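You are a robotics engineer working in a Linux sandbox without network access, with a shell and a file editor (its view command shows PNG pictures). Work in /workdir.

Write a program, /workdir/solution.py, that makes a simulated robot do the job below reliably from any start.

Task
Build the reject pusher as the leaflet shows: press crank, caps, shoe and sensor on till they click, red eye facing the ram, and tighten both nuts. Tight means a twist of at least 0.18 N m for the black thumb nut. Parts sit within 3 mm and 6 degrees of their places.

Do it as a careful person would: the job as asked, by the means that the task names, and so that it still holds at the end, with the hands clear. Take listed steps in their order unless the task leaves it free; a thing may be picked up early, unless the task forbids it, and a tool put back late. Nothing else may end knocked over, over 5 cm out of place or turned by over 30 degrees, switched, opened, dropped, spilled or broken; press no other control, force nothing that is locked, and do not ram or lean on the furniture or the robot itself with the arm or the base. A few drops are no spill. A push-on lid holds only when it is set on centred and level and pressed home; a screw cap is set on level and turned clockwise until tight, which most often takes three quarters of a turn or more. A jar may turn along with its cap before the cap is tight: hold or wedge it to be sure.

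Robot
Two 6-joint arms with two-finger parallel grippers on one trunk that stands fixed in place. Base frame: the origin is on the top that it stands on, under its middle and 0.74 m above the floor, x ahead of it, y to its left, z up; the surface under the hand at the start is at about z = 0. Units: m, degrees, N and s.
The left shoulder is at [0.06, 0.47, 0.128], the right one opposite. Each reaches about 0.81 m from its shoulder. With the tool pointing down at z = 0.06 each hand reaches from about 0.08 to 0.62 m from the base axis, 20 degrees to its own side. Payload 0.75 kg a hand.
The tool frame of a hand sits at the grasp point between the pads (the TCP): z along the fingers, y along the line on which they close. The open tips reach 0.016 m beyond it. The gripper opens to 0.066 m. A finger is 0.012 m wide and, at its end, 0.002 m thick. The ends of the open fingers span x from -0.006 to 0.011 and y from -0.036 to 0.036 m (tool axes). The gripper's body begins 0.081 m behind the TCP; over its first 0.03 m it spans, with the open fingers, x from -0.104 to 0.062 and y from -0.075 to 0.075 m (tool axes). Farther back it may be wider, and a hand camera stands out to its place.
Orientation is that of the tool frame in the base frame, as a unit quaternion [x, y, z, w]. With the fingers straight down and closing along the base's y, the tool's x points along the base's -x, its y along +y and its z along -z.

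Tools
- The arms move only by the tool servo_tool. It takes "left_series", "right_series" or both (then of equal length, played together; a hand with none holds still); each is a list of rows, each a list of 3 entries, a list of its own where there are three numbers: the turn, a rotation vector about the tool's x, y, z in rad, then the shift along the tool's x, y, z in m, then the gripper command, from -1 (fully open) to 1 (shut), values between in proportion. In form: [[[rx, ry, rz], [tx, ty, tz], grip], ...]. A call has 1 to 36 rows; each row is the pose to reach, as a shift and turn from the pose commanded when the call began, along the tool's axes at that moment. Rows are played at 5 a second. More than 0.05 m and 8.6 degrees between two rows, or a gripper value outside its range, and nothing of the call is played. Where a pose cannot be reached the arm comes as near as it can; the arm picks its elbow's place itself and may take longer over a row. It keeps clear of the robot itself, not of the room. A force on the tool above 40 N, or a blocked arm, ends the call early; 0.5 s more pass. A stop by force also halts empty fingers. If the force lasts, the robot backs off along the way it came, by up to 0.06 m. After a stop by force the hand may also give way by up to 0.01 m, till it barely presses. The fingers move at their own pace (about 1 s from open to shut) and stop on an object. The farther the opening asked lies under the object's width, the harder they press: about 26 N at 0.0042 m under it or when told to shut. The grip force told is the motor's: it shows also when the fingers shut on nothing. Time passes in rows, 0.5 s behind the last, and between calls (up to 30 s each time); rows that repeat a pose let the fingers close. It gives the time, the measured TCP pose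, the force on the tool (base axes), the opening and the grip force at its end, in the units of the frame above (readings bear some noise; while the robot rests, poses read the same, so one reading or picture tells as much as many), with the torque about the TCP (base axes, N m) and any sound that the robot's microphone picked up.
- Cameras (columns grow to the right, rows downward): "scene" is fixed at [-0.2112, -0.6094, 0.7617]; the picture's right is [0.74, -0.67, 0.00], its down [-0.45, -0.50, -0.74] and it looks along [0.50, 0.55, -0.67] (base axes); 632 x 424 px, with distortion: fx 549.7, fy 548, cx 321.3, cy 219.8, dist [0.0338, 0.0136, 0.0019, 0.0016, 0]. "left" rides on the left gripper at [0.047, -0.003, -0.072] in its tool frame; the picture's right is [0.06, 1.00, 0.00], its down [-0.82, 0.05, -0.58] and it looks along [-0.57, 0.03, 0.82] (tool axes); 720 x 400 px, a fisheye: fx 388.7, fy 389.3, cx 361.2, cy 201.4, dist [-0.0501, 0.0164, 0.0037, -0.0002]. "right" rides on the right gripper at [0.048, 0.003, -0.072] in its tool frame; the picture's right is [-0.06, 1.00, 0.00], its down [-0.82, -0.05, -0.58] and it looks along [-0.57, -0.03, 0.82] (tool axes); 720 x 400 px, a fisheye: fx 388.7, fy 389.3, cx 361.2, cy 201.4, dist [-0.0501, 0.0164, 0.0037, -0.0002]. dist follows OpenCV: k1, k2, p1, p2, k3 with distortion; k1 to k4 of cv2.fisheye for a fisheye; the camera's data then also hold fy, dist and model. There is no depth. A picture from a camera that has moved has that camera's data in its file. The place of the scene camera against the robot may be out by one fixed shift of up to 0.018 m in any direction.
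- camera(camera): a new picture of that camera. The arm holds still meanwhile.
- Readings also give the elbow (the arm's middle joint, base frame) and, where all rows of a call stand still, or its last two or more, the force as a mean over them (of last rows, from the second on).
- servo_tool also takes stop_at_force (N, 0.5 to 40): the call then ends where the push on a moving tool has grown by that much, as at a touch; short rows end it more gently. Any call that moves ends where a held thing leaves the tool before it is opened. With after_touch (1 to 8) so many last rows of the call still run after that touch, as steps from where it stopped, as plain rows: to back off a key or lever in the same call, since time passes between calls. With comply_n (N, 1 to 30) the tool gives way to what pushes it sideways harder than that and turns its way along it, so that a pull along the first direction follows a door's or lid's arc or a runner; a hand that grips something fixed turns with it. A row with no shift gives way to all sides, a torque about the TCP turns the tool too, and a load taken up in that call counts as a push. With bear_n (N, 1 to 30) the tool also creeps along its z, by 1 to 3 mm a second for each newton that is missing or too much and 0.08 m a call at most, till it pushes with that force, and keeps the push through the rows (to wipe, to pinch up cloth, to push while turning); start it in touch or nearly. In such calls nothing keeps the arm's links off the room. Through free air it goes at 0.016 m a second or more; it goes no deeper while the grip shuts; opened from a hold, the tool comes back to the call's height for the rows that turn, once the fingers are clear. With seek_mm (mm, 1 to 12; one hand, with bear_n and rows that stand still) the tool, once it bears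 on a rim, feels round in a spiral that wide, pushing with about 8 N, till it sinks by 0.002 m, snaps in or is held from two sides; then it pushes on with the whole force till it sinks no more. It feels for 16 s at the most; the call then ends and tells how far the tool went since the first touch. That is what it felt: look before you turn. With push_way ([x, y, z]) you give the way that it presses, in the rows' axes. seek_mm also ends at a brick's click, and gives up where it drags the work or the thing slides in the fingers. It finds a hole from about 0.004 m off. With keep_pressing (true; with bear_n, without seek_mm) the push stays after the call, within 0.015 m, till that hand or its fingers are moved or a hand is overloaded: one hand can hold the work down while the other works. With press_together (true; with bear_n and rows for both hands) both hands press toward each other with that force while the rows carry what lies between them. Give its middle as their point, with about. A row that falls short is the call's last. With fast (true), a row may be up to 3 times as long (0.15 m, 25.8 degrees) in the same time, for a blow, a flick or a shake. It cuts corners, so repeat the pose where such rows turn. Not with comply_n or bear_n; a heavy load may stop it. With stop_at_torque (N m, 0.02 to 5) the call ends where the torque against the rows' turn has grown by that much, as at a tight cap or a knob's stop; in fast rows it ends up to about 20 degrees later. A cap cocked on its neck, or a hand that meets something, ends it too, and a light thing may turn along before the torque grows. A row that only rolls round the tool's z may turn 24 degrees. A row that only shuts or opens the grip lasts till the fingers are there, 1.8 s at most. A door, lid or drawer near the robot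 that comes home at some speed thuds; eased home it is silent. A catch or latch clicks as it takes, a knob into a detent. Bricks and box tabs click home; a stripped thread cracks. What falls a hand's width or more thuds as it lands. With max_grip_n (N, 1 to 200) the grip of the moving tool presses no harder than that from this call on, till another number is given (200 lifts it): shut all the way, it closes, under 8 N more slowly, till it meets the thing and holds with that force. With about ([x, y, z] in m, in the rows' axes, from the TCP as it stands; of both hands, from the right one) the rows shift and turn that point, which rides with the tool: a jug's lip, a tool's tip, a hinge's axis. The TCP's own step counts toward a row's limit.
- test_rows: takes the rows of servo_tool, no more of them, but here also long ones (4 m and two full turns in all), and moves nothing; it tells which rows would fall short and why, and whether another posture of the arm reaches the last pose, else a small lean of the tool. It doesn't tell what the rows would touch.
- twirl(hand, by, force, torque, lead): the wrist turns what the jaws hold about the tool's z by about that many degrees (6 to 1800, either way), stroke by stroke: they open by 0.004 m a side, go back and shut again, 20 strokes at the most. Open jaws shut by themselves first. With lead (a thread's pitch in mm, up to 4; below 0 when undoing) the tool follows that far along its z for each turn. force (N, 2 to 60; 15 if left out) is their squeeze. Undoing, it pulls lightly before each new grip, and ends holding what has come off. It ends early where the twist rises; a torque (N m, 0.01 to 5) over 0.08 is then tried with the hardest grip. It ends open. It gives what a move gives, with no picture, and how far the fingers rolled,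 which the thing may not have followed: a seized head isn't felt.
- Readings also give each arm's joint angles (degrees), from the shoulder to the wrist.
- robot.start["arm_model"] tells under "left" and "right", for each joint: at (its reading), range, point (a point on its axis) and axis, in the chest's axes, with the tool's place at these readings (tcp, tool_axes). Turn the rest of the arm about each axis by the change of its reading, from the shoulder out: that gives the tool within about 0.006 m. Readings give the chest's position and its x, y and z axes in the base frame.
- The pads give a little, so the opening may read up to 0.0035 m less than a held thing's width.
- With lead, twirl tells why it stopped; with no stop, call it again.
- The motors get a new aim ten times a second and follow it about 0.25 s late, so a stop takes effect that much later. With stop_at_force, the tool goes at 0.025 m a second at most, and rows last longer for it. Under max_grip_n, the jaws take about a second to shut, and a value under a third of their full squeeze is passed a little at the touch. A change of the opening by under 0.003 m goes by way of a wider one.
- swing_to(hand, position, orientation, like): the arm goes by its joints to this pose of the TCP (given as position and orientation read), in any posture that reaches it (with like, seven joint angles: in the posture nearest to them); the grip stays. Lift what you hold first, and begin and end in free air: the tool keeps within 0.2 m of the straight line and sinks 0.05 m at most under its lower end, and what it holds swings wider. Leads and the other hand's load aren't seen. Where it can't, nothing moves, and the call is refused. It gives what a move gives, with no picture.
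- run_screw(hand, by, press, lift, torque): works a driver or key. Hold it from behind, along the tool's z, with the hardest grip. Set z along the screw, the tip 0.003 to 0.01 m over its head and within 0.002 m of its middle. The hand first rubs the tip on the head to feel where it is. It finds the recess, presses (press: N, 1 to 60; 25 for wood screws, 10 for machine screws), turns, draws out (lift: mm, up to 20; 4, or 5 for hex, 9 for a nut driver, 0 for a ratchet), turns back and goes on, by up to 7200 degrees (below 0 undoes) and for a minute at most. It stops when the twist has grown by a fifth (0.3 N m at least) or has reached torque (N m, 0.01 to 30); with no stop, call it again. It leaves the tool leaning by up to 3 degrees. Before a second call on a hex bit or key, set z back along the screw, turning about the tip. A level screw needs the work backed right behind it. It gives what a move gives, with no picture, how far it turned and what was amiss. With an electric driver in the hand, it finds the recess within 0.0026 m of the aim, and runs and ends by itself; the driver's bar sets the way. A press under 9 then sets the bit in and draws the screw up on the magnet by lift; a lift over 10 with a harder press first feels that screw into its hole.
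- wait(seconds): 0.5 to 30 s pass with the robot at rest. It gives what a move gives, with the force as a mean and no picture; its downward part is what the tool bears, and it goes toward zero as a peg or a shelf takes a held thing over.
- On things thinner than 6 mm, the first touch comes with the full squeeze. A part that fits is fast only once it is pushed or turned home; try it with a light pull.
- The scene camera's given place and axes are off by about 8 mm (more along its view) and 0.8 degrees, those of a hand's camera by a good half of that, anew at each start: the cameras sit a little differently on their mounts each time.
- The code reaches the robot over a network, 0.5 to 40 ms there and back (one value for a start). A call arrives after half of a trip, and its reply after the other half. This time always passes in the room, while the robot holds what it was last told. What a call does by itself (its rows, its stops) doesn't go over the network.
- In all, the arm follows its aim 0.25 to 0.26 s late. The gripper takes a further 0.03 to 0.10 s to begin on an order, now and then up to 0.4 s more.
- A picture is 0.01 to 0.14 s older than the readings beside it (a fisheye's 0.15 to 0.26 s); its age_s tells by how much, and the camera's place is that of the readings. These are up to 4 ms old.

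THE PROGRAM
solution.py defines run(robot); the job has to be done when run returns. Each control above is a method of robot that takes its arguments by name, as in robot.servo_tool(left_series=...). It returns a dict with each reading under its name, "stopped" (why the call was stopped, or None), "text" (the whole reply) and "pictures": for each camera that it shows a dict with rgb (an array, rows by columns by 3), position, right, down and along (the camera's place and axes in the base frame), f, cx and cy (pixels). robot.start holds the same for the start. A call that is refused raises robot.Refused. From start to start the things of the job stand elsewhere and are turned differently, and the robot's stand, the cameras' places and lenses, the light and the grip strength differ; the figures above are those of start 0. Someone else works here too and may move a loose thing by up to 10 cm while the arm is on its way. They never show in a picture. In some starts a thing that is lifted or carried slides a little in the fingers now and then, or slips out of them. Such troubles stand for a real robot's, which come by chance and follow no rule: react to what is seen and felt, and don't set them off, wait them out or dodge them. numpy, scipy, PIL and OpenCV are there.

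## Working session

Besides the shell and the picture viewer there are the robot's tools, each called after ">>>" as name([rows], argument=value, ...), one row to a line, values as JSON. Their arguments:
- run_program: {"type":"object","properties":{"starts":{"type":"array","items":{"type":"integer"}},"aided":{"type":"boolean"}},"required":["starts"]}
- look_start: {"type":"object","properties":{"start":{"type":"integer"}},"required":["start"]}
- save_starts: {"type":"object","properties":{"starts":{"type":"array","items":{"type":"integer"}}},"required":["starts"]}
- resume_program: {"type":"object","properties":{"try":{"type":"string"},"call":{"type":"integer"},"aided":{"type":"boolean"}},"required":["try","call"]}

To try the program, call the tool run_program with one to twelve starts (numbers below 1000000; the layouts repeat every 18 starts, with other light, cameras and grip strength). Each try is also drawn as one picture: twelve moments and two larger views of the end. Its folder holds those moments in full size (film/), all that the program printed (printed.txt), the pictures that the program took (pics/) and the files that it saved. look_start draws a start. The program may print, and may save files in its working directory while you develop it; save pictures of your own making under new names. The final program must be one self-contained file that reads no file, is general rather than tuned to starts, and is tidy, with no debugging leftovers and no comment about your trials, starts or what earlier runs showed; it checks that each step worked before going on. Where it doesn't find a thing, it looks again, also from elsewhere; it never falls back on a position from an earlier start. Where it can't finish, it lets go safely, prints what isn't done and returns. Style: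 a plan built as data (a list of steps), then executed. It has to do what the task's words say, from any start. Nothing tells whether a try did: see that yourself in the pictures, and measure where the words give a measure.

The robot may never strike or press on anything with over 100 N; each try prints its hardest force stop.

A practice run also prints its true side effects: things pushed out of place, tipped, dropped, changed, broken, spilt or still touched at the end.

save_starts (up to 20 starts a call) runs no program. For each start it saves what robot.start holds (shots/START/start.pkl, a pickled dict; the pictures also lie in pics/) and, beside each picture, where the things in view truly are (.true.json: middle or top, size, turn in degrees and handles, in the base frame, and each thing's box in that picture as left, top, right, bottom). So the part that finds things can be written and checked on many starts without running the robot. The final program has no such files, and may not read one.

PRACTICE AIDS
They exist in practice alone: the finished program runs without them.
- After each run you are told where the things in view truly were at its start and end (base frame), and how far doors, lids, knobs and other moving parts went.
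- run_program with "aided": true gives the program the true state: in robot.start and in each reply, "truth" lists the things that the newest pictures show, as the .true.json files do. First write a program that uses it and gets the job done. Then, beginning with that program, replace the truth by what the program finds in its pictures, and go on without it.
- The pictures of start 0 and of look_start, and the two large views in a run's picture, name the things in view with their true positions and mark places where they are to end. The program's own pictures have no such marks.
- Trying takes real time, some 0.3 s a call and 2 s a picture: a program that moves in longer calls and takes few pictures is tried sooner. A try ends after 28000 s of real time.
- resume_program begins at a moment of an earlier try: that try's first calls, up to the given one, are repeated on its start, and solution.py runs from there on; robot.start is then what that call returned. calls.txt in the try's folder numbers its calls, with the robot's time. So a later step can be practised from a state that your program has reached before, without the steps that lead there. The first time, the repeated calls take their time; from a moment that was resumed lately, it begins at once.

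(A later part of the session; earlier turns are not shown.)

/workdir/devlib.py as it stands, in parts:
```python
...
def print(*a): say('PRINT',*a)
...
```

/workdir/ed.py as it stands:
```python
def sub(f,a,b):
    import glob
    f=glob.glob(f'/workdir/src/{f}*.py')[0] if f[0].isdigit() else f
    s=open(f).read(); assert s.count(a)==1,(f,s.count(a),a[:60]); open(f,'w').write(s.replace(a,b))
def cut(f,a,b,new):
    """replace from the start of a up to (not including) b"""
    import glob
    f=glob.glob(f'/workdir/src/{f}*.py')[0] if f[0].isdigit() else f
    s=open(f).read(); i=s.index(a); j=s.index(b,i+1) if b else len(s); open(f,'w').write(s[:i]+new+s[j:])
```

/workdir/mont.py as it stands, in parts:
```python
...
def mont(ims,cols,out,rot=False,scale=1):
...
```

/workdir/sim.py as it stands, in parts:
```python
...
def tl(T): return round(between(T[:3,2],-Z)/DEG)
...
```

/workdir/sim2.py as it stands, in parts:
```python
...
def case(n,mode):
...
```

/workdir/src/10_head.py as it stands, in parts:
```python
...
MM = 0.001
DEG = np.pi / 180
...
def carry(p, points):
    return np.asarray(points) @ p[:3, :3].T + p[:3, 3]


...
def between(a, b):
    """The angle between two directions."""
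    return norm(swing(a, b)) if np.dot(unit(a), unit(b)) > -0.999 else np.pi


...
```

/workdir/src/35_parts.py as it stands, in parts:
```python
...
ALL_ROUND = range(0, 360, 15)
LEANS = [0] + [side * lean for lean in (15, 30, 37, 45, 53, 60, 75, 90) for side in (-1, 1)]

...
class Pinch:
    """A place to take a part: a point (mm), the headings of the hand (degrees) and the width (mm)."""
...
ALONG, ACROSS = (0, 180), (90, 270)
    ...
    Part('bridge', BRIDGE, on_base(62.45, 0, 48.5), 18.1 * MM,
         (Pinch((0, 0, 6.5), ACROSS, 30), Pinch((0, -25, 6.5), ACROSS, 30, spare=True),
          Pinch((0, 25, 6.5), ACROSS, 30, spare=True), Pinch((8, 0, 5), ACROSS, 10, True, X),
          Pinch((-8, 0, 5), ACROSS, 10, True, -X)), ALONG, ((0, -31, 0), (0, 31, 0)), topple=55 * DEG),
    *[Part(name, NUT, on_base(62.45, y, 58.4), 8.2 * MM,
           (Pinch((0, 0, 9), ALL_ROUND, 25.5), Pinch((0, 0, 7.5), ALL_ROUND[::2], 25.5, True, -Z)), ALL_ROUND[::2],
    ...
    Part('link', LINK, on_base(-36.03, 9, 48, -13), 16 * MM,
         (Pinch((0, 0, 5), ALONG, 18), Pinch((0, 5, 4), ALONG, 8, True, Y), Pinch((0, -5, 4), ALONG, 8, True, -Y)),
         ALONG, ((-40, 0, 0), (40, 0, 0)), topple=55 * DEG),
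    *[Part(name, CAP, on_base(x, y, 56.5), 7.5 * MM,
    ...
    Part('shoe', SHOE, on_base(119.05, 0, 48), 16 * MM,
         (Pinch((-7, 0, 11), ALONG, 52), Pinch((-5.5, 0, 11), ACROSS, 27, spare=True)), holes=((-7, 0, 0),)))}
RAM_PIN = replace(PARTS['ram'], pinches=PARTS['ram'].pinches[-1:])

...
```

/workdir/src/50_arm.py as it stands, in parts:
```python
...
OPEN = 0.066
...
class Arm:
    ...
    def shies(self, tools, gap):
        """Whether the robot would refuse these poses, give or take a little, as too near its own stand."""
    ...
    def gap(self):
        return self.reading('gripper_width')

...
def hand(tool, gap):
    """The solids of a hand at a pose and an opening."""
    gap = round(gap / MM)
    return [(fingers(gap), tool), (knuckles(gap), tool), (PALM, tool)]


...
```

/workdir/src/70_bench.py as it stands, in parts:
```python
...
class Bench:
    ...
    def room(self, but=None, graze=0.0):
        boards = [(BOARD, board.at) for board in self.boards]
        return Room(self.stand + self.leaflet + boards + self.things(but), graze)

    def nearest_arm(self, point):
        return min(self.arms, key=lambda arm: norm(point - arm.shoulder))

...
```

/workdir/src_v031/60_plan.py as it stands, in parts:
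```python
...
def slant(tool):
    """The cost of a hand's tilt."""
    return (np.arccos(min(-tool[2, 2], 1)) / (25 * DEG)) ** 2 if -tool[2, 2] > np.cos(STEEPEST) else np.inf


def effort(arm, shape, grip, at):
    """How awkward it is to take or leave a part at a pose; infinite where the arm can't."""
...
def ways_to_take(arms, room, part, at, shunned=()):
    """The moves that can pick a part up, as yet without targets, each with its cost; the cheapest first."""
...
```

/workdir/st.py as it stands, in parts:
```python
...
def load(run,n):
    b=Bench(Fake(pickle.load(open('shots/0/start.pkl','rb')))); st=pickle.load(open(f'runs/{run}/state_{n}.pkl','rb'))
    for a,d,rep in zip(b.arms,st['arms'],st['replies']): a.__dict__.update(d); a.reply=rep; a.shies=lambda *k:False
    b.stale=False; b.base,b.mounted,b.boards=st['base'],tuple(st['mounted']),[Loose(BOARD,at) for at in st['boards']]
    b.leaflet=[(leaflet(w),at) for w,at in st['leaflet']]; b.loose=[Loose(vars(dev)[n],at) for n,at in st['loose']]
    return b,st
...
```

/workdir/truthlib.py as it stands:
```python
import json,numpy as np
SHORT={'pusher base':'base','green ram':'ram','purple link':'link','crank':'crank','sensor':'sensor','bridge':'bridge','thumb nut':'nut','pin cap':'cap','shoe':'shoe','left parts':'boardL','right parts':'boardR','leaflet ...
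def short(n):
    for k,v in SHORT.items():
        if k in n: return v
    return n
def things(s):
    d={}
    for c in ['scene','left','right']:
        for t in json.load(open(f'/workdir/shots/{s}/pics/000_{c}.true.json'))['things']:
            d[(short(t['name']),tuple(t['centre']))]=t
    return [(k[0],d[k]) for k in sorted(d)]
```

View /workdir/runs/032_start81/film.png

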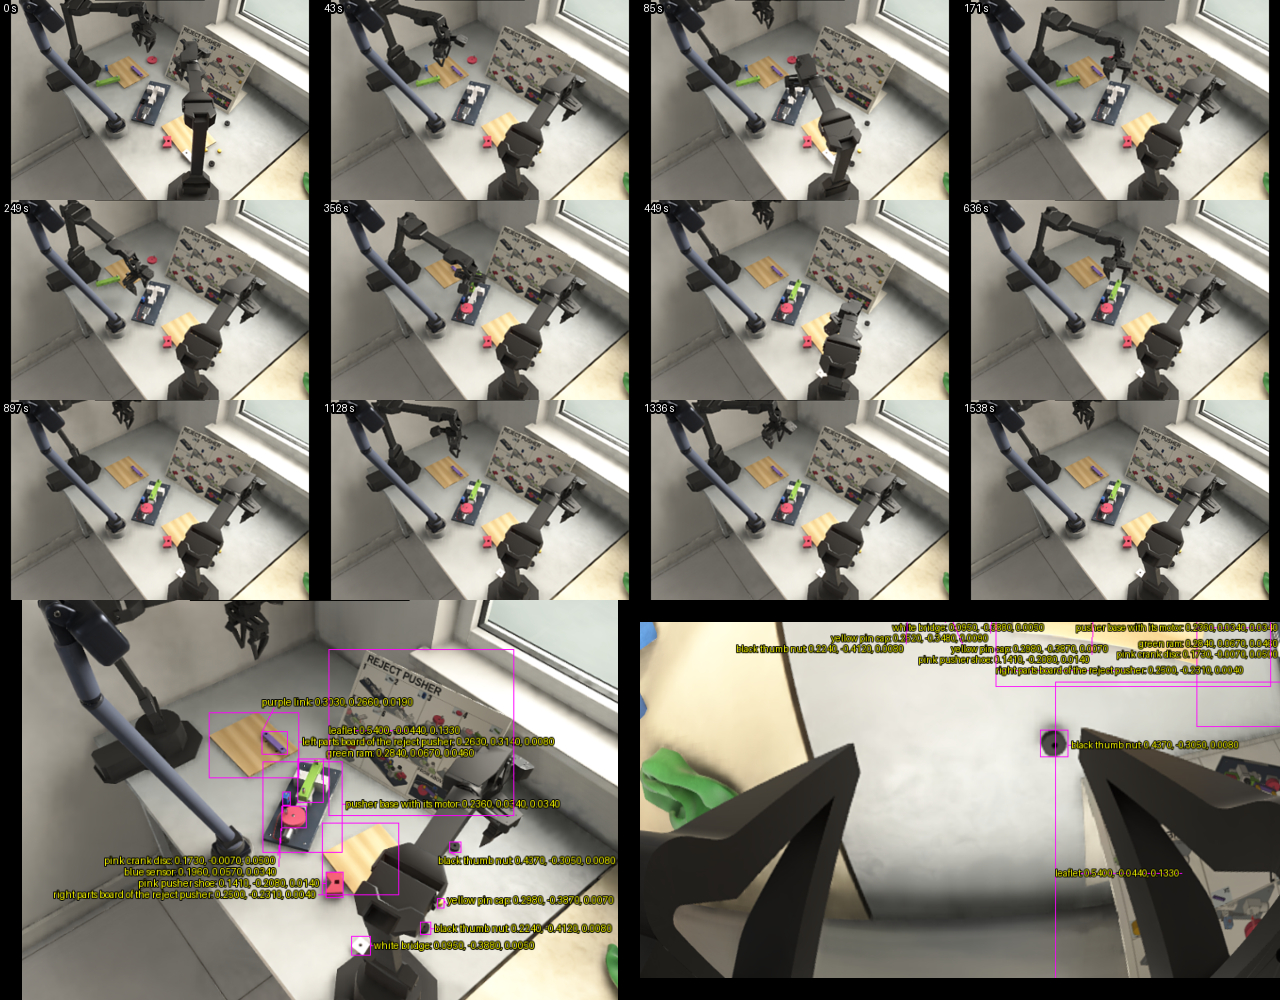

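```bash
cd /workdir; ls runs/032_start81 runs/032_start78; ls runs/032_start81/pics/*.png | wc -l; ls runs/032_start81/pics | tail -20 | tr '\n' ' '; ls runs/032_start78/pics | tail -12 | tr '\n' ' '; cat mont.py | head -20; cat runs/032_start78/pics/$(ls runs/032_start78/pics | grep json | tail -1) | head -c 600
```

```text
runs/032_start78:
calls.txt
film
film.png
pics
printed.txt
solution.py

runs/032_start81:
calls.txt
film
film.png
pics
printed.txt
solution.py
249
893_right.json 893_right.png 895_right.json 895_right.png 897_right.json 897_right.png 901_left.json 901_left.png 903_left.json 903_left.png 905_left.json 905_left.png 907_left.json 907_left.png 920_right.json 920_right.png 924_right.json 924_right.png 927_right.json 927_right.png 782_right.json 782_right.png 784_right.json 784_right.png 790_right.json 790_right.png 795_right.json 795_right.png 798_right.json 798_right.png 992_right.json 992_right.png import cv2,sys,numpy as np
def mont(ims,cols,out,rot=False,scale=1):
    ims=[cv2.imread(i) if isinstance(i,str) else i for i in ims]
    if rot: ims=[i[::-1,::-1] for i in ims]
    if scale!=1: ims=[cv2.resize(i,None,fx=scale,fy=scale,interpolation=cv2.INTER_CUBIC if scale>1 else cv2.INTER_AREA) for i in ims]
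    H=max(i.shape[0] for i in ims);W=max(i.shape[1] for i in ims)
    rows=(len(ims)+cols-1)//cols
    o=np.zeros((H*rows,W*cols,3),np.uint8)
    for k,i in enumerate(ims):
        o[k//cols*H:k//cols*H+i.shape[0],k%cols*W:k%cols*W+i.shape[1]]=i
    cv2.imwrite(out,o)
if __name__=='__main__':
    mont(sys.argv[5:],int(sys.argv[2]),sys.argv[1],int(sys.argv[3]),float(sys.argv[4]))
{"position": [0.2168, -0.4087, 0.1361], "right": [-0.5124, 0.8567, -0.0598], "down": [0.8094, 0.505, 0.2998], "along": [0.287, 0.1052, -0.9522], "f": 388.7, "cx": 361.2, "cy": 201.4, "fy": 389.3, "dist": [-0.0501, 0.0164, 0.0037, -0.0002], "model": "fisheye", "age_s": 0.183}
```

```bash
cd /workdir && cat > /tmp/near.py <<'E'
import sys,glob,json,numpy as np,cv2; sys.path.insert(0,'/workdir')
from mont import mont
ims=[]
for run,p in (('032_start78',[.127,-.419,.007]),('032_start81',[.095,-.388,.005])):
    F=sorted(glob.glob(f'/workdir/runs/{run}/pics/*_right.json'),key=lambda f:int(f.split('/')[-1].split('_')[0])); c=[]
    for f in F[len(F)*6//10:]:
        j=json.load(open(f)); d=np.array(p)-j['position']; q=np.array([d@j['right'],d@j['down'],d@j['along']]); a=np.arctan2(np.hypot(*q[:2]),q[2]); px=q[:2]/np.hypot(*q[:2])*a*389+[361,201]
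        if 60<px[0]<660 and 20<px[1]<380: c.append((np.linalg.norm(d),f,px))
    c.sort(key=lambda t:t[0])
    for d,f,px in c[:6:2]:
        im=cv2.imread(f[:-4]+'png'); im=(255*(im/255)**.6).astype(np.uint8); cv2.putText(im,f'{run} {f.split("/")[-1]} {d:.2f}',(5,15),0,.5,(0,0,255)); ims.append(im)
mont(ims,2,'/workdir/v/a.png')
E
python3 /tmp/near.py; cat moved.py | head -30; cat mover.py | head -30
```

```text
# when did the base / boards / other things move (aided runs: truth; else my own base fits)
from rec import *
for d in sorted(sum([glob.glob('runs/'+p) for p in sys.argv[1].split(',')],[])):
    R=pickle.load(open(d+'/log.pkl','rb')); last={}; out=[]
    for i,r in enumerate(R):
        T=[(t['name'][:9],np.array(t['centre'][:2])) for t in r['truth'] or [] if any(k in t['name'] for k in('base','board','leaflet'))] if r['truth'] is not None else [('base',f[1][:2,3]) for f in r['fits'] if f[0]=='BASE' and f[2]>.36]
        for n,c in T:
            if n in last and norm(c-last[n][0])>(.0025 if r['truth'] is not None else .007): out.append(f"{n} {norm(c-last[n][0])*1000:.0f}mm calls {last[n][1]}-{r['call']} {r['tag']}")
            last[n]=c,r['call']
    print(d[5:],out)
import glob,re,numpy as np
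for d in sorted(glob.glob('runs/0[2-9][0-9]*/log.txt')):
    if int(d[5:8])<23: continue
    L=open(d).read().split('\n'); last=None; flag=False
    for l in L:
        if m:=re.search(r'identify (\w+) (\S+) marks \S+ tilt (\S+) yaw (\S+) \[(.*?)\] foot (\S+)',l):
            if float(m[2])>.4:
                p=np.array(m[5].split(),float)
                if flag and last and last[0]==m[1]: print(d[5:-8],flag,m[1],last[1],'->',p,'d',round(np.linalg.norm((p-last[1])[:2])),'tilt',last[2],m[3],'yaw',last[3],m[4])
                last=(m[1],p,m[3],m[4]); flag=False
        if 'it has moved' in l: flag='moved'
        if 'PRINT' in l and 'left the tool' in l: flag='drop'
```

View /workdir/v/a.png

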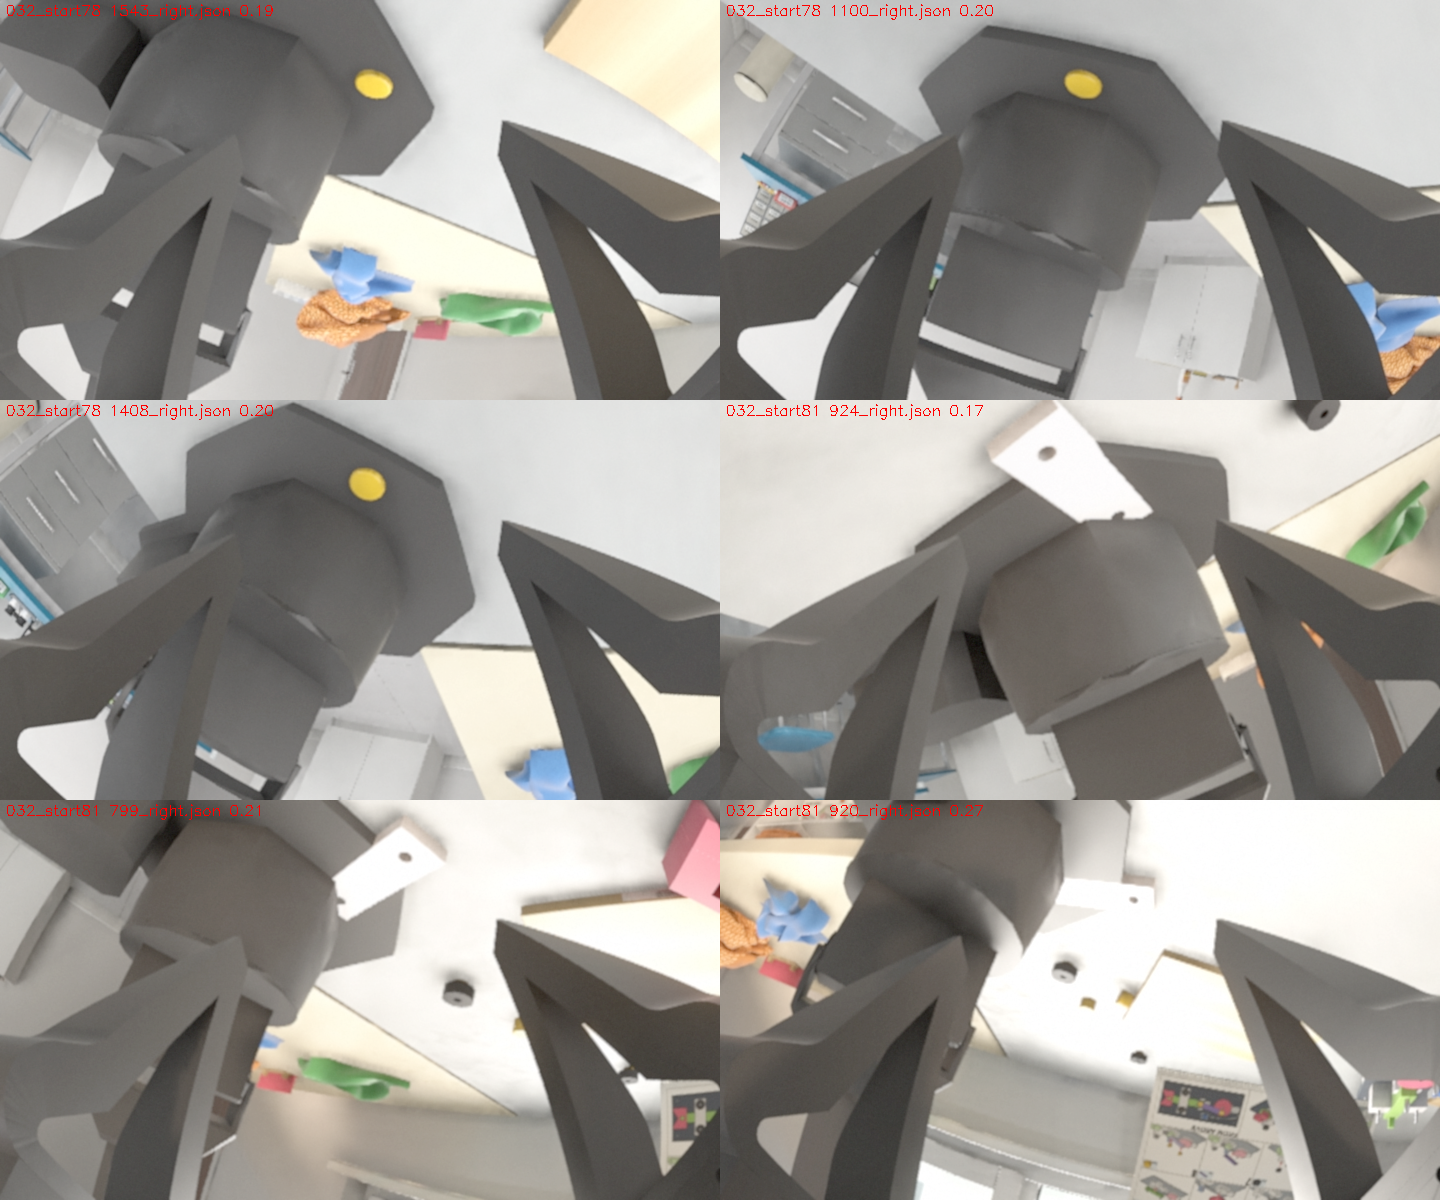

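```bash
cd /workdir && python3 mover.py | grep moved | cut -c1-150; cat exp7.py | head -60; cat sim2.py | head -70; cat mk.sh
```

```text
023_start15 moved NUT [  61.8 -263.9    7.1] -> [  75.8 -329.7    7.2] d 67 tilt 0 0 yaw -74 -165
023_start4 moved RAM [372.7 270.2  17.8] -> [418.1 297.2  17.1] d 53 tilt 0 0 yaw -43 -43
023_start6 moved CAP [ 330.9 -329.7   14.4] -> [ 302.2 -283.8   14.4] d 54 tilt 2 3 yaw -30 -83
024_start12 moved NUT [83.4 74.4  7.5] -> [119.3 112.7   7.5] d 52 tilt 0 0 yaw -152 -17
025_start40 moved CRANK [258.9 434.8  17.7] -> [337.2 468.4  13.2] d 85 tilt 1 0 yaw -107 -106
025_start42 moved NUT [ 262.3 -339.9   15.7] -> [ 272.9 -286.5   15.8] d 54 tilt 0 0 yaw -89 -63
026_start37 moved NUT [ 376.2 -214.     8.6] -> [ 371.7 -283.     9.1] d 69 tilt 0 0 yaw 113 -121
029_start10 moved CAP [ 365.7 -187.3    6.5] -> [ 366.  -187.1    6.7] d 0 tilt 0 0 yaw 172 -131
def run(robot):
    a=Arm(robot,'right')
    for az in (0,30,60):
      a.reset(shift(a.shoulder*[1,1,0])@turn(Z*az*DEG)@shift([.26,0,.1])@DOWN)
      for gap in (.036,.066):
       for z in (.008,):
        out=[]
        for tilt in (0,15,30,37,45,53,60):
          best=None
          for r in np.arange(.17,.06,-.005):
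            T=shift(a.shoulder*[1,1,0])@turn(Z*az*DEG)@shift([r,0,z])@turn(Y*tilt*DEG)@DOWN@shift(-PAD)
            t=robot.test_rows(**a.series([untwist(inverse(a.forward(a.command))@T)],grip_for(gap)))['text']
            if 'every row' not in t: break
            best=r
          out.append(f"{tilt}:{best and round(best*1000)}{'b' if 'body' in t else 'x'}")
        print(az,gap,*out)
# Monte Carlo: part moved 5-10 cm (mode m) or dropped on its way in a random rest (mode d); does the planner cope?
from sim import *
def shy(a,tools,gap):
    for T in tools:
        p=carry(T,PAD); d=(p-a.shoulder)[:2]; r=norm(d)
        tilt=np.degrees(np.arcsin(np.clip(-T[:2,2]@d/r,-1,1)))
        if p[2]<.15 and r<(np.interp(tilt,[-30,0,15,30,37,45,53,60],[170,133,118,110,105,102,97,92])+4)*MM: return True
    return False
Arm.shies=shy
def chain(b,part,item):
    line=''
    for k in range(6):
        mid=carry(item.at,part.shape.middle); a=b.nearest_arm(mid); V=viewpoints(a,b.room(),mid,.135+.6*part.shape.radius,3,0)
        for v in V: b.go(a,v)
        R=[unit(mid-(v@a.mount)[:3,3]) for v in V]; spread=max([between(p,q) for p in R for q in R],default=0)/DEG
        if spread<30: line+=f' (v{len(V)} {spread:.0f})'
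        m=choose_move(b,part,item,()); a=m.arm
        line+=f' {a.side[0].upper()}{tl(item.at@m.grip.at)}'
        b.go(a,item.at@drawn_back(part.shape,m.grip,.025)); b.loose.remove(item); a.load=(part.shape,inverse(m.grip.at)); setgap(a,m.grip.width); a.joints=a.nearest(shift(.024*Z)@item.at@m.grip.at)
        b.go(a,shift(Z*(.022 if m.seat is None else max(CRUISE-part.seat[2,3],part.entry+.02)))@m.target@m.grip.at)
        a.load=None; a.joints=a.nearest(shift(Z*.03*(m.seat is not None))@m.target@drawn_back(part.shape,m.grip,.018)); setgap(a,OPEN)
        if m.seat is not None: return line
        item=Loose(part.shape,None); at=m.rest; item.at=shift(-Z*carry(at,part.shape.points)[:,2].min())@at; b.loose.append(item)
    raise Setback('too many'+line)
COL=Shape(Prism(circle(0,0,78,16),0,120,'black'),spacing=10)
import copy
CACHE={}
def case(n,mode):
    rng=np.random.default_rng(n); s=int(rng.integers(18)); k=int(rng.integers(10))
    if s not in CACHE: CACHE[s]=bench_of(s)
    b=copy.copy(CACHE[s]); b.loose=[Loose(i.shape,i.at) for i in b.loose]
    for a in b.arms: a.joints=a.solve(a.home); a.load=None; setgap(a,OPEN)
    for j,part in enumerate(PARTS.values()):
        goal=(b.base@part.seat)[:3,3]; item=min((i for i in b.loose if i.shape is part.shape),key=lambda i:norm(i.at[:3,3]-goal))
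        if j==k: break
        b.loose.remove(item); b.mounted+=(part.name,)
    real=Room([b.stand[0]]+[(COL,at) for _,at in b.stand[1:]]+b.leaflet+b.things(item)); boards=Room([(BOARD,x.at) for x in b.boards])
    sh=part.shape; mid=carry(item.at,sh.middle); low=carry(item.at,sh.points)[:,2].min()
    for _ in range(200):
        if mode=='m':
            at=shift(carry(turn(Z*rng.uniform(0,7)),X*rng.uniform(.05,.1)))@level(item.at,mid)
        else:
            f=rng.uniform()*(rng.uniform()<.6); p=(mid*(1-f)+goal*f+rng.normal(0,.015+.03*(f>0),3))*[1,1,0]
            rests=[u for u in sh.rests if abs(u[2])>.99 or abs(u[2])<.01]+([-Z] if sh in(BRIDGE,LINK,SHOE) else [])
            up=rests[rng.integers(len(rests))]; up=Z if up[2]<-.99 and sh in(BRIDGE,LINK,SHOE) else up
            if sh is CRANK and up[2]<.5: up=sh.rests[2]
            at=sh.laid(up,rng.uniform(0,7),p)
        P=carry(at,sh.points); at=shift(-Z*P[:,2].min())@at
        on=any((BOARD.gap(carry(inverse(x.at),P*[1,1,0]+.004*Z))<0).all() for x in b.boards)
        if mode=='m' and on!=(low>.005): continue
        at=shift(Z*.008*on)@at
        if real.gap(sh,shift(.004*Z)@at)>.0035 and boards.gap(sh,shift(.001*Z)@at)>0: break
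    else: return None
    item.at=at
    return b,part,item,s
if __name__=='__main__':
  ok=bad=0
  for n in eval(sys.argv[2]):
    if not (c:=case(n,sys.argv[1])): continue
    b,part,item,s=c; p=carry(item.at,part.shape.middle); t0=time.time()
    tag=f'{n} L{s} {part.name} at {(p*1000).round().astype(int)} tilt {between(item.at[:3,2],Z)/DEG:.0f} r{min(norm((p-a.shoulder)[:2]) for a in b.arms)*1000:.0f} base{(carry(inverse(b.base),p)[:2]*1000).round().astype(int)} leaf{-carry(inverse(b.leaflet[0][1]),p)[0]*1000:.0f}'
    try: line=chain(b,part,item); ok+=1; print('ok',tag,line,f'{time.time()-t0:.0f}s',flush=True)
    except Setback as e: bad+=1; print('ERR',tag,e,f'{time.time()-t0:.0f}s',flush=True)
  print('total',ok,bad)
#!/bin/bash
# mk.sh [state.pkl] : dev build
cd /workdir; cat src/*.py devlib.py > solution.py
[ -n "$1" ] && python -c "print('RESUME=%r'%open('$1','rb').read().hex())" >> solution.py
[ -n "$EXTRA" ] && echo "$EXTRA" >> solution.py
python -m py_compile solution.py && date
```

```bash
cd /workdir && cat sim.py | head -40; grep -n "wrap\|ground\|chosen" dev.py | cut -c1-120; sed -i 's/COL=Shape(Prism(circle(0,0,78,16)/COL=Shape(Prism(circle(0,0,30,16)/' sim2.py; (python3 sim2.py m 'range(0,150)' > /tmp/m0.txt 2>&1 &) ; timeout 560 python3 sim2.py m 'range(150,300)' > /tmp/m1.txt 2>&1; grep -h "ERR\|total\|Error" /tmp/m0.txt /tmp/m1.txt | cut -c1-150; cat /tmp/m0.txt /tmp/m1.txt | wc -l
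```

```text
# offline check of the planner on the true layouts (tilted parts as identified in runs)
from dev import *
from truthlib import things
import os
SH=dict(sensor=SENSOR,crank=CRANK,ram=RAM,bridge=BRIDGE,nut=NUT,link=LINK,cap=CAP,shoe=SHOE)
def tpose(t): return shift([*t['centre'][:2],max(0,t['foot_top_z'][0])])@turn(Z*t['yaw']*DEG)
def teleport(self,path,free=True): self.joints=np.array(path[-1]); self.rows=getattr(self,'rows',0)+len(path)
Arm.follow=teleport; Arm.shies=lambda *a:False
def box_mid(sh,at): P=carry(at,sh.points); return (P.min(0)+P.max(0))/2
def seen(s):
    for f in glob.glob('runs/0[2-9]*/log.pkl')+glob.glob('runs/019*/log.pkl'):
        if int(re.findall(r'start(\d+)',f)[0])%18==s%18:
            for r in pickle.load(open(f,'rb')):
                if 'ident' in r and r['fits'][0][2]>.55: yield r['fits'][0][:2]
def bench_of(s,rng=None):
    b=Bench(Fake(pickle.load(open(f'shots/{s}/start.pkl','rb')))); T=things(s); T=T if len(T)==14 else things(s+18); S=list(seen(s))
    for n,t in T:
        at=tpose(t)
        if n=='base': b.base=at
        elif n=='leaflet': b.leaflet=[(leaflet(436),at@turn(Z*90*DEG)@shift([-.0965,0,0]))]
        elif n.startswith('board'): b.boards.append(Loose(BOARD,at))
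        else:
            sh=SH[n]; real=[a for k,a in S if k==n.upper() and norm(box_mid(sh,a)-t['centre'])<.015 and abs(between(a[:3,2],Z)/DEG-t['tilt'])<6]
            if real: at=shift(t['centre']-box_mid(sh,real[0]))@real[0]
            else:
                up=Z if t['tilt']<40 else carry(turn(X*t['tilt']*DEG*(-1 if n=='ram' else 1)),Z)
                at=sh.laid(up,t['yaw']*DEG,at[:3,3]+Z*(.008 if 0<t['tilt']<40 else 0))
            if rng: at=shift(rng.normal(0,[1.5,1.5,.7])*MM)@turned(at,rng.normal(0,1,3)*DEG*(1 if t['tilt'] else Z))
            b.loose.append(Loose(sh,at))
    for a in b.arms: a.joints=a.solve(a.home); a.reply=dict(a.reply)
    return b
def setgap(a,g): a.reply[a.side+'_gripper_width']=min(OPEN,g)
def tl(T): return round(between(T[:3,2],-Z)/DEG)
if __name__=='__main__':
  rng=np.random.default_rng(int(sys.argv[2])) if len(sys.argv)>2 else None
  for s in eval(sys.argv[1]):
    b=bench_of(s,rng); line=f'{s}:'; t0=time.time()
    for part in PARTS.values():
        goal=(b.base@part.seat)[:3,3]; item=min((i for i in b.loose if i.shape is part.shape),key=lambda i:norm(i.at[:3,3]-goal)); line+=' | '+part.name.split()[-1]
        try:
27:            Jp=np.einsum('nk,nkp->np',J[:,3:],D[t.chosen])
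total 150 0
total 150 0
302
```

```bash
cd /workdir && cat /tmp/m0.txt /tmp/m1.txt | grep -E " r([0-9]{2}|1[0-4][0-9]) " | cut -c1-150; cat > /tmp/dist.py <<'E'
import sys; sys.path.insert(0,'/workdir')
from sim2 import *
import collections
C=collections.Counter(); N=0
for n in range(1000,5000):
    if not (c:=case(n,'m')): continue
    b,part,item,s=c; p=carry(item.at,part.shape.middle); r=min(norm((p-a.shoulder)[:2]) for a in b.arms)*1000; N+=1
    if r<125: C[(part.name.split()[-1],int(r//10*10))]+=1; print(n,end=',')
print(); print(N,sorted(C.items()))
E
timeout 500 python3 /tmp/dist.py
```

```text
ok 11 L2 crank at [208 465  14] tilt 0 r148 base[-447  -24] leaf220  L15 1s
ok 16 L9 second nut at [ 170 -404    8] tilt 0 r128 base[-300 -326] leaf336  R30 L0 4s
ok 29 L16 sensor at [149 409  16] tilt 0 r108 base[415  81] leaf261  L37 R0 1s
ok 36 L6 crank at [175 498  14] tilt 0 r118 base[-460 -128] leaf193  L30 1s
ok 39 L17 second nut at [ 202 -439    8] tilt 0 r146 base[481 -70] leaf240  R15 R0 2s
ok 45 L16 second nut at [ 169 -506    8] tilt 0 r115 base[-479 -114] leaf241  R37 L0 2s
ok 78 L13 first nut at [ 117 -335    8] tilt 0 r147 base[ 352 -160] leaf233  R15 R0 3s
ok 88 L9 ram at [ 97 352  18] tilt 0 r124 base[ 62 341] leaf263  L30 0s
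ok 91 L13 ram at [ 89 362  18] tilt 0 r112 base[-345 -188] leaf382  L30 R0 3s
ok 99 L17 second nut at [ 196 -460    8] tilt 0 r136 base[502 -76] leaf246  R15 R0 4s
ok 103 L9 bridge at [ 164 -423    5] tilt 0 r114 base[-315 -338] leaf345  R30 L0 4s
ok 134 L14 shoe at [ 197 -499   10] tilt 0 r140 base[ 451 -186] leaf347  R30 0s
ok 161 L17 first nut at [ 116 -378    8] tilt 0 r108 base[ 420 -156] leaf326  R37 R0 2s
ok 175 L13 second nut at [ 199 -431    8] tilt 0 r144 base[448 -78] leaf136  R15 R0 3s
ok 196 L4 ram cap at [ 202 -440    6] tilt 0 r145 base[420  -1] leaf53  R15 1s
ok 223 L6 ram cap at [ 139 -378    6] tilt 0 r121 base[ 416 -164] leaf380  R30 1s
ok 245 L17 first nut at [  40 -328    8] tilt 0 r144 base[ 370 -232] leaf403  R15 R0 3s
ok 258 L9 bridge at [ 113 -376    5] tilt 0 r108 base[-331 -271] leaf386  R30 L0 3s
1003,1006,1018,1033,1041,1066,1122,1160,1174,1193,1212,1227,1307,1455,1475,1504,1517,1534,1546,1574,1579,1647,1669,1683,1725,1727,1766,1800,1803,1804,1816,1855,1876,1924,2027,2061,2074,2084,2089,2187,2265,2287,2345,2357,2363,2371,2430,2668,2729,2731,2766,2811,2919,2944,2991,3007,3026,3039,3046,3071,3076,3240,3313,3314,3320,3414,3419,3455,3489,3526,3528,3576,3645,3665,3715,3740,3761,3846,3850,3854,3930,3950,4030,4049,4063,4157,4161,4185,4188,4258,4261,4349,4363,4369,4444,4448,4537,4538,4544,4561,4573,4590,4598,4626,4628,4667,4701,4712,4897,4899,4909,4962,
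4000 [(('bridge', 70), 1), (('bridge', 80), 3), (('bridge', 90), 3), (('bridge', 100), 2), (('bridge', 110), 3), (('bridge', 120), 1), (('cap', 70), 2), (('cap', 80), 2), (('cap', 90), 3), (('cap', 100), 1), (('cap', 110), 5), (('cap', 120), 6), (('crank', 60), 1), (('crank', 70), 2), (('crank', 80), 4), (('crank', 90), 3), (('crank', 100), 3), (('crank', 110), 5), (('crank', 120), 7), (('nut', 70), 1), (('nut', 80), 2), (('nut', 90), 2), (('nut', 100), 6), (('nut', 110), 11), (('nut', 120), 6), (('ram', 80), 2), (('ram', 90), 4), (('ram', 100), 1), (('ram', 110), 1), (('ram', 120), 4), (('sensor', 90), 2), (('sensor', 100), 3), (('sensor', 110), 2), (('sensor', 120), 3), (('shoe', 80), 1), (('shoe', 90), 2), (('shoe', 110), 1), (('shoe', 120), 1)]
```

```bash
cd /workdir && echo '[1003,1006,1018,1033,1041,1066,1122,1160,1174,1193,1212,1227,1307,1455,1475,1504,1517,1534,1546,1574,1579,1647,1669,1683,1725,1727,1766,1800,1803,1804,1816,1855,1876,1924,2027,2061,2074,2084,2089,2187,2265,2287,2345,2357,2363,2371,2430,2668,2729,2731,2766,2811,2919,2944,2991,3007,3026,3039,3046,3071,3076,3240,3313,3314,3320,3414,3419,3455,3489,3526,3528,3576,3645,3665,3715,3740,3761,3846,3850,3854,3930,3950,4030,4049,4063,4157,4161,4185,4188,4258,4261,4349,4363,4369,4444,4448,4537,4538,4544,4561,4573,4590,4598,4626,4628,4667,4701,4712,4897,4899,4909,4962]' > nearfoot.txt; (python3 sim2.py m "$(cat nearfoot.txt)[::2]" > /tmp/m0.txt 2>&1 &) ; timeout 560 python3 sim2.py m "$(cat nearfoot.txt)[1::2]" > /tmp/m1.txt 2>&1; sleep 20; grep -h "ERR\|total\|Error" /tmp/m0.txt /tmp/m1.txt | sed -E 's/ base\[.*\] leaf[0-9]+//' | cut -c1-110
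```

```text
ERR 1003 L5 crank at [ 54 381  14] tilt 0 r89 no hand can get at it 1s
ERR 1018 L16 second nut at [ 151 -463    8] tilt 0 r91 no hand can get at it 1s
ERR 1041 L15 shoe at [ 148 -440   10] tilt 0 r93 no hand can get at it 1s
ERR 1307 L3 crank cap at [  95 -385    6] tilt 0 r92 no hand can get at it 1s
ERR 1579 L5 crank at [ 63 382  14] tilt 0 r88 no hand can get at it 1s
ERR 1669 L9 bridge at [ 127 -399    5] tilt 0 r97 no hand can get at it 0s
ERR 1766 L5 crank at [ 41 387  14] tilt 0 r85 no hand can get at it 1s
ERR 1816 L15 shoe at [ 153 -441   10] tilt 0 r97 no hand can get at it 0s
ERR 1876 L3 crank cap at [  41 -388    6] tilt 0 r84 no hand can get at it 0s
ERR 2027 L11 sensor at [162 454  16] tilt 0 r103 no hand can get at it 0s
ERR 2089 L16 crank at [111 387  14] tilt 0 r97 no hand can get at it 2s
ERR 2345 L2 second nut at [ 151 -421    8] tilt 0 r104 no hand can get at it 1s
ERR 2363 L5 crank at [ 74 368  14] tilt 0 r103 no hand can get at it 2s
ERR 2729 L6 ram cap at [ 131 -406    6] tilt 0 r96 no hand can get at it 1s
ERR 2919 L16 crank at [121 424  14] tilt 0 r76 no hand can get at it 1s
ERR 3076 L3 crank cap at [  29 -395    6] tilt 0 r81 no hand can get at it 1s
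ERR 3313 L6 ram cap at [ 128 -439    6] tilt 0 r74 no hand can get at it 1s
ERR 3489 L16 sensor at [153 448  16] tilt 0 r96 no hand can get at it 1s
ERR 3645 L12 bridge at [ 104 -395    5] tilt 0 r87 no hand can get at it 0s
ERR 4544 L3 crank cap at [  70 -400    6] tilt 0 r71 no hand can get at it 1s
ERR 4573 L5 crank at [ 86 375  14] tilt 0 r99 no hand can get at it 2s
ERR 4701 L16 crank at [ 75 388  14] tilt 0 r83 no hand can get at it 1s
total 34 22
ERR 1033 L10 ram cap at [  72 -369    6] tilt 0 r102 no hand can get at it 1s
ERR 1066 L17 first nut at [  91 -371    8] tilt 0 r104 no hand can get at it 1s
ERR 1683 L16 crank at [ 92 410  14] tilt 0 r68 no hand can get at it 1s
ERR 1804 L16 crank at [102 405  14] tilt 0 r78 no hand can get at it 1s
ERR 1855 L17 first nut at [ 130 -391    8] tilt 0 r105 no hand can get at it 1s
ERR 2357 L16 crank at [101 386  14] tilt 0 r94 no hand can get at it 1s
ERR 2371 L17 first nut at [ 105 -379    8] tilt 0 r102 no hand can get at it 1s
ERR 2811 L9 bridge at [ 108 -393    5] tilt 0 r91 no hand can get at it 0s
ERR 3007 L17 first nut at [  88 -388    8] tilt 0 r86 no hand can get at it 1s
ERR 3039 L9 bridge at [ 117 -401    5] tilt 0 r89 no hand can get at it 0s
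ERR 3414 L11 sensor at [159 484  16] tilt 0 r100 no hand can get at it 0s
ERR 3455 L15 shoe at [ 143 -476   10] tilt 0 r83 no hand can get at it 0s
ERR 3576 L12 bridge at [  78 -387    5] tilt 0 r85 no hand can get at it 0s
ERR 3665 L16 second nut at [ 149 -439    8] tilt 0 r95 no hand can get at it 1s
ERR 3846 L2 second nut at [ 152 -424    8] tilt 0 r102 no hand can get at it 1s
ERR 3854 L17 second nut at [ 165 -459    8] tilt 0 r105 no hand can get at it 1s
ERR 4185 L16 sensor at [150 453  16] tilt 0 r92 no hand can get at it 0s
ERR 4369 L17 first nut at [  84 -403    8] tilt 0 r71 no hand can get at it 1s
ERR 4561 L2 second nut at [ 137 -435    8] tilt 0 r85 no hand can get at it 1s
ERR 4712 L10 ram cap at [  66 -373    6] tilt 0 r97 no hand can get at it 1s
ERR 4962 L12 bridge at [  83 -397    5] tilt 0 r76 no hand can get at it 0s
total 35 21
```

```bash
cd /workdir && cat > why.py <<'E'
from sim2 import *
import collections
for n in eval(sys.argv[1]):
    b,part,item,s=case(n,'m'); p=carry(item.at,part.shape.middle); a=b.nearest_arm(p); room=b.room(item,2*MM); C=collections.Counter()
    for g in part.grips:
        T=item.at@g.at
        if between(T[:3,2],-Z)>76*DEG or a.shies([T],OPEN): continue
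        op=min(OPEN,g.width+8*MM)
        why='slant' if slant(T)==np.inf else 'strain' if effort(a,part.shape,g,item.at)==np.inf else 'ok'
        gaps=[room.gap(*so) for so in hand(T,op)]
        C[(tl(T),why,''.join('fkp'[k] for k in range(3) if gaps[k]<(.0006,.0036,.0076)[k]))]+=1
    print(n,part.name,round(norm((p-a.shoulder)[:2])*1000),dict(C),len(ways_to_take(b.arms,room,part,item.at)))
E
python3 why.py '[2345,1066,1855,3854,1033,2027,3414,2363,4573,1816,1669,2811,3645]' 2>&1 | cut -c1-220
```

```text
2345 second nut 104 {(53, 'ok', 'p'): 6, (60, 'slant', 'p'): 14, (75, 'slant', 'fkp'): 10, (60, 'slant', ''): 4, (75, 'slant', 'kp'): 10, (53, 'strain', ''): 6} 0
1066 first nut 104 {(75, 'slant', 'kp'): 11, (53, 'strain', ''): 7, (60, 'slant', 'p'): 11, (60, 'slant', ''): 7, (75, 'slant', 'fkp'): 11, (53, 'ok', 'p'): 7} 0
1855 first nut 105 {(53, 'strain', ''): 8, (60, 'slant', 'p'): 12, (75, 'slant', 'kp'): 11, (45, 'strain', ''): 3, (60, 'slant', ''): 2, (53, 'ok', 'p'): 8, (60, 'slant', 'kp'): 6, (75, 'slant', 'fkp'): 11, (45, 'ok', 'p
3854 second nut 105 {(60, 'slant', 'p'): 13, (75, 'slant', 'kp'): 12, (53, 'strain', 'p'): 2, (45, 'strain', ''): 2, (53, 'strain', ''): 6, (60, 'slant', ''): 7, (75, 'slant', 'fkp'): 12, (53, 'ok', 'p'): 8, (45, 'ok', '
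1033 ram cap 102 {(75, 'slant', 'fkp'): 10, (60, 'slant', 'p'): 8, (53, 'ok', 'p'): 4, (75, 'slant', 'kp'): 10, (60, 'slant', ''): 8, (53, 'strain', ''): 4} 0
2027 sensor 103 {(53, 'strain', ''): 2, (60, 'slant', ''): 2, (75, 'slant', 'p'): 2, (53, 'ok', 'p'): 2, (60, 'slant', 'p'): 2, (75, 'slant', 'kp'): 2} 0
3414 sensor 100 {(60, 'slant', ''): 2, (75, 'slant', 'p'): 4, (60, 'slant', 'p'): 2} 0
2363 crank 103 {(53, 'ok', 'fp'): 2, (53, 'ok', 'p'): 5, (60, 'slant', 'fp'): 8, (60, 'slant', 'p'): 8, (75, 'slant', 'fkp'): 16, (75, 'slant', 'kp'): 9, (60, 'slant', ''): 8, (53, 'strain', 'f'): 2, (53, 'strain', ''): 
4573 crank 99 {(60, 'slant', 'fp'): 4, (60, 'slant', 'p'): 7, (75, 'slant', 'fkp'): 13, (75, 'slant', 'kp'): 7, (60, 'slant', ''): 7, (53, 'ok', 'p'): 1, (75, 'slant', 'p'): 6, (53, 'strain', ''): 1} 0
1816 shoe 97 {(60, 'slant', 'p'): 2, (75, 'slant', 'kp'): 2, (75, 'slant', 'fkp'): 2} 0
1669 bridge 97 {(37, 'ok', 'fp'): 1, (37, 'ok', 'p'): 1, (45, 'ok', 'fp'): 1, (45, 'ok', 'p'): 1, (53, 'ok', 'fp'): 1, (53, 'ok', 'p'): 1, (60, 'slant', 'fkp'): 1, (60, 'slant', 'kp'): 1, (75, 'slant', 'fkp'): 4, (37, 's
2811 bridge 91 {(37, 'ok', 'fp'): 1, (37, 'ok', 'p'): 1, (45, 'ok', 'fp'): 1, (45, 'ok', 'p'): 1, (53, 'ok', 'fp'): 1, (53, 'ok', 'p'): 1, (60, 'slant', 'fp'): 2, (60, 'slant', 'p'): 1, (75, 'slant', 'fkp'): 3, (37, 'str
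3645 bridge 87 {} 0
```

```bash
cd /workdir && python3 -c "
import pickle
s=pickle.load(open('shots/0/start.pkl','rb')); m=s['arm_model']['right']
print({k:(v if not isinstance(v,list) or not isinstance(v[0],dict) else [j['range'] for j in v]) for k,v in m.items()})
" | cut -c1-600; grep -l "^60 0.066" runs/02*/*.txt runs/03*/*.txt | head -3; grep -h -E "(0|30|60) 0.0(36|66) " runs/02[0-9]*/log.txt runs/02*/printed.txt | cut -c1-120 | head; grep -h " cal " runs/031*/log.txt | awk 'NR%2==0' | sed -E 's/ +/ /g' | cut -c1-110
```

```text
{'at': [51.23, 13.26, 0.0, 74.21, 0.03, 93.32, 51.12], 'range': [[-175.0, 175.0], [-104.0, 70.0], [0.0, 0.0], [2.0, 178.0], [-175.0, 175.0], [-105.0, 126.0], [-175.0, 175.0]], 'point': [[0.06, -0.47, -0.048], [0.06, -0.47, 0.0], [0.06, -0.47, 0.0], [0.1394, -0.3712, 0.2784], [0.2645, -0.2154, 0.2872], [0.327, -0.1375, 0.2917], [0.3261, -0.1386, 0.1869]], 'axis': [[0.0, 0.0, 1.0], [-0.7797, 0.6262, 0.0], [0.0, 0.0, 0.0], [-0.7797, 0.6262, 0.0], [0.6255, 0.7789, 0.0443], [-0.7797, 0.6261, 0.0006], [-0.009, -0.0103, -0.9999]], 'slides': [False, False, False, False, False, False, False], 'tcp': [0
runs/027_start0/printed.txt
0 0.036 0:135b 15:120b 30:110b 37:105b 45:100b 53:95b 60:90b
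0 0.066 0:135b 15:120b 30:110b 37:105b 45:100b 53:95b 60:90b
30 0.036 0:130b 15:115b 30:110b 37:105b 45:100b 53:95b 60:90b
30 0.066 0:130b 15:115b 30:110b 37:105b 45:100b 53:95b 60:90b
60 0.036 0:135b 15:120b 30:110b 37:105b 45:105b 53:100b 60:95b
60 0.066 0:135b 15:120b 30:110b 37:105b 45:105b 53:100b 60:95b
[70|142s|p31] cal [ 0.4 -0.1 -0.3 -0.3 0.1 -2.4] [ 1. 0.2 -0.5 -1.7 -1.7 -0.2] [-97.8 283.9 31.2]
[70|141s|p31] cal [-1.5 0.9 -1.1 3.3 -0.9 -1.4] [-0. -0.3 0.1 -0.8 0.5 -3.2] [-83.9 268.8 21.3]
[71|142s|p31] cal [ 0.1 0.4 -0.1 0.1 0.8 2.3] [ 0.5 0.4 -0.2 -1.8 0.6 4.6] [-90.4 275.4 16.6]
[71|146s|p31] cal [ 1.9 -0.4 -0.1 -6.5 -0.5 -0.6] [-1.5 -0.7 1.2 1.5 0.9 -3.1] [-78.9 286.6 -23.1]
[71|142s|p31] cal [ 1.1 0. 0.2 -2. -0.7 6.9] [-0.5 -0.2 0.1 1.3 -0.9 -0.3] [-89.8 267.7 -15.4]
[73|142s|p31] cal [ 0.1 -0.4 0.2 -2. -2.8 5.3] [-0.3 -0.1 -0.3 -0.6 0.1 -0.3] [ 78.2 154.9 -16.1]
[70|142s|p31] cal [-1. 0.5 0. 3.2 1. -1. ] [ 0. -0.1 -0.1 0.8 0.6 -0.2] [-90.1 269.2 44.7]
[70|144s|p31] cal [ 0.3 0. 0. 0.2 -0.7 2.8] [-0.4 -0.6 0.3 1.4 -1.7 -0.8] [-86.4 230.6 -1.2]
[70|142s|p31] cal [-1.8 0.9 -0.7 6.7 1.8 -1.1] [-0.1 0. 0. 2.1 -1. 0.1] [-81.7 279.6 34. ]
[70|142s|p31] cal [ 0.1 -0.4 0.1 -2. -2.9 5.3] [-0.3 -0. -0.4 -0.6 0.3 -0.3] [ 78.1 155.2 -16.4]
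```

```bash
cd /workdir && python3 - <<'E'
from ed import *
sub('35','''         (Pinch((0, 0, 6.5), ACROSS, 30), Pinch((0, -25, 6.5), ACROSS, 30, spare=True),
          Pinch((0, 25, 6.5), ACROSS, 30, spare=True), Pinch((8, 0, 5), ACROSS, 10, True, X),
          Pinch((-8, 0, 5), ACROSS, 10, True, -X)), ALONG, ((0, -31, 0), (0, 31, 0)), topple=55 * DEG),
''','''         (*[Pinch((0, y, 6.5), ACROSS, 30, spare=y != 0) for y in (0, -25, 25, -39, 39)],
          Pinch((8, 0, 5), ACROSS, 10, True, X), Pinch((-8, 0, 5), ACROSS, 10, True, -X)),
         ALONG, ((0, -31, 0), (0, 31, 0)), topple=55 * DEG),
''')
sub('35','''         (Pinch((0, 0, 5), ALONG, 18), Pinch((0, 5, 4), ALONG, 8, True, Y), Pinch((0, -5, 4), ALONG, 8, True, -Y)),
''','''         (*[Pinch((x, 0, 5), ALONG, 18, spare=x != 0) for x in (0, -42, 42)],
          Pinch((0, 5, 4), ALONG, 8, True, Y), Pinch((0, -5, 4), ALONG, 8, True, -Y)),
''')
sub('35','''         (Pinch((-7, 0, 11), ALONG, 52), Pinch((-5.5, 0, 11), ACROSS, 27, spare=True)), holes=((-7, 0, 0),)))}
''','''         (Pinch((-7, 0, 11), ALONG, 52), Pinch((-5.5, 0, 11), ACROSS, 27, spare=True),
          *[Pinch((x, 0, 11), ALONG, 52, spare=True) for x in (-14, 14)],
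          *[Pinch((0, y, 11), ACROSS, 38, spare=True) for y in (-23, 23)]), holes=((-7, 0, 0),)))}
''')
sub('35','(15, 30, 37, 45, 53, 60, 75, 90)','(15, 30, 37, 41, 45, 53, 60, 75, 90)')
E
(python3 sim2.py m "$(cat nearfoot.txt)[::2]" > /tmp/m0.txt 2>&1 &) ; timeout 560 python3 sim2.py m "$(cat nearfoot.txt)[1::2]" > /tmp/m1.txt 2>&1; sleep 15; grep -h "total\|Error" /tmp/m0.txt /tmp/m1.txt; grep -h ERR /tmp/m0.txt /tmp/m1.txt | sed -E 's/ERR ([0-9]+) L[0-9]+ (.*) at .* r([0-9]+) .*leaf[0-9]+ (..).*/\2 \3 \4/' | awk '{print $(NF-2),$(NF-1),$NF}' | sort | tr '\n' ','
```

```text
total 38 18
total 37 19
bridge 76 no,bridge 85 no,cap 102 no,cap 71 no,cap 74 no,cap 81 no,cap 84 no,cap 92 no,cap 96 no,cap 97 no,crank 103 no,crank 68 no,crank 76 no,crank 78 no,crank 83 no,crank 85 no,crank 88 no,crank 89 no,crank 94 no,crank 97 no,crank 99 no,nut 102 no,nut 102 no,nut 104 no,nut 104 no,nut 105 no,nut 105 no,nut 71 no,nut 85 no,nut 86 no,nut 91 no,nut 95 no,sensor 100 no,sensor 103 no,sensor 92 no,sensor 96 no,shoe 83 no,
```

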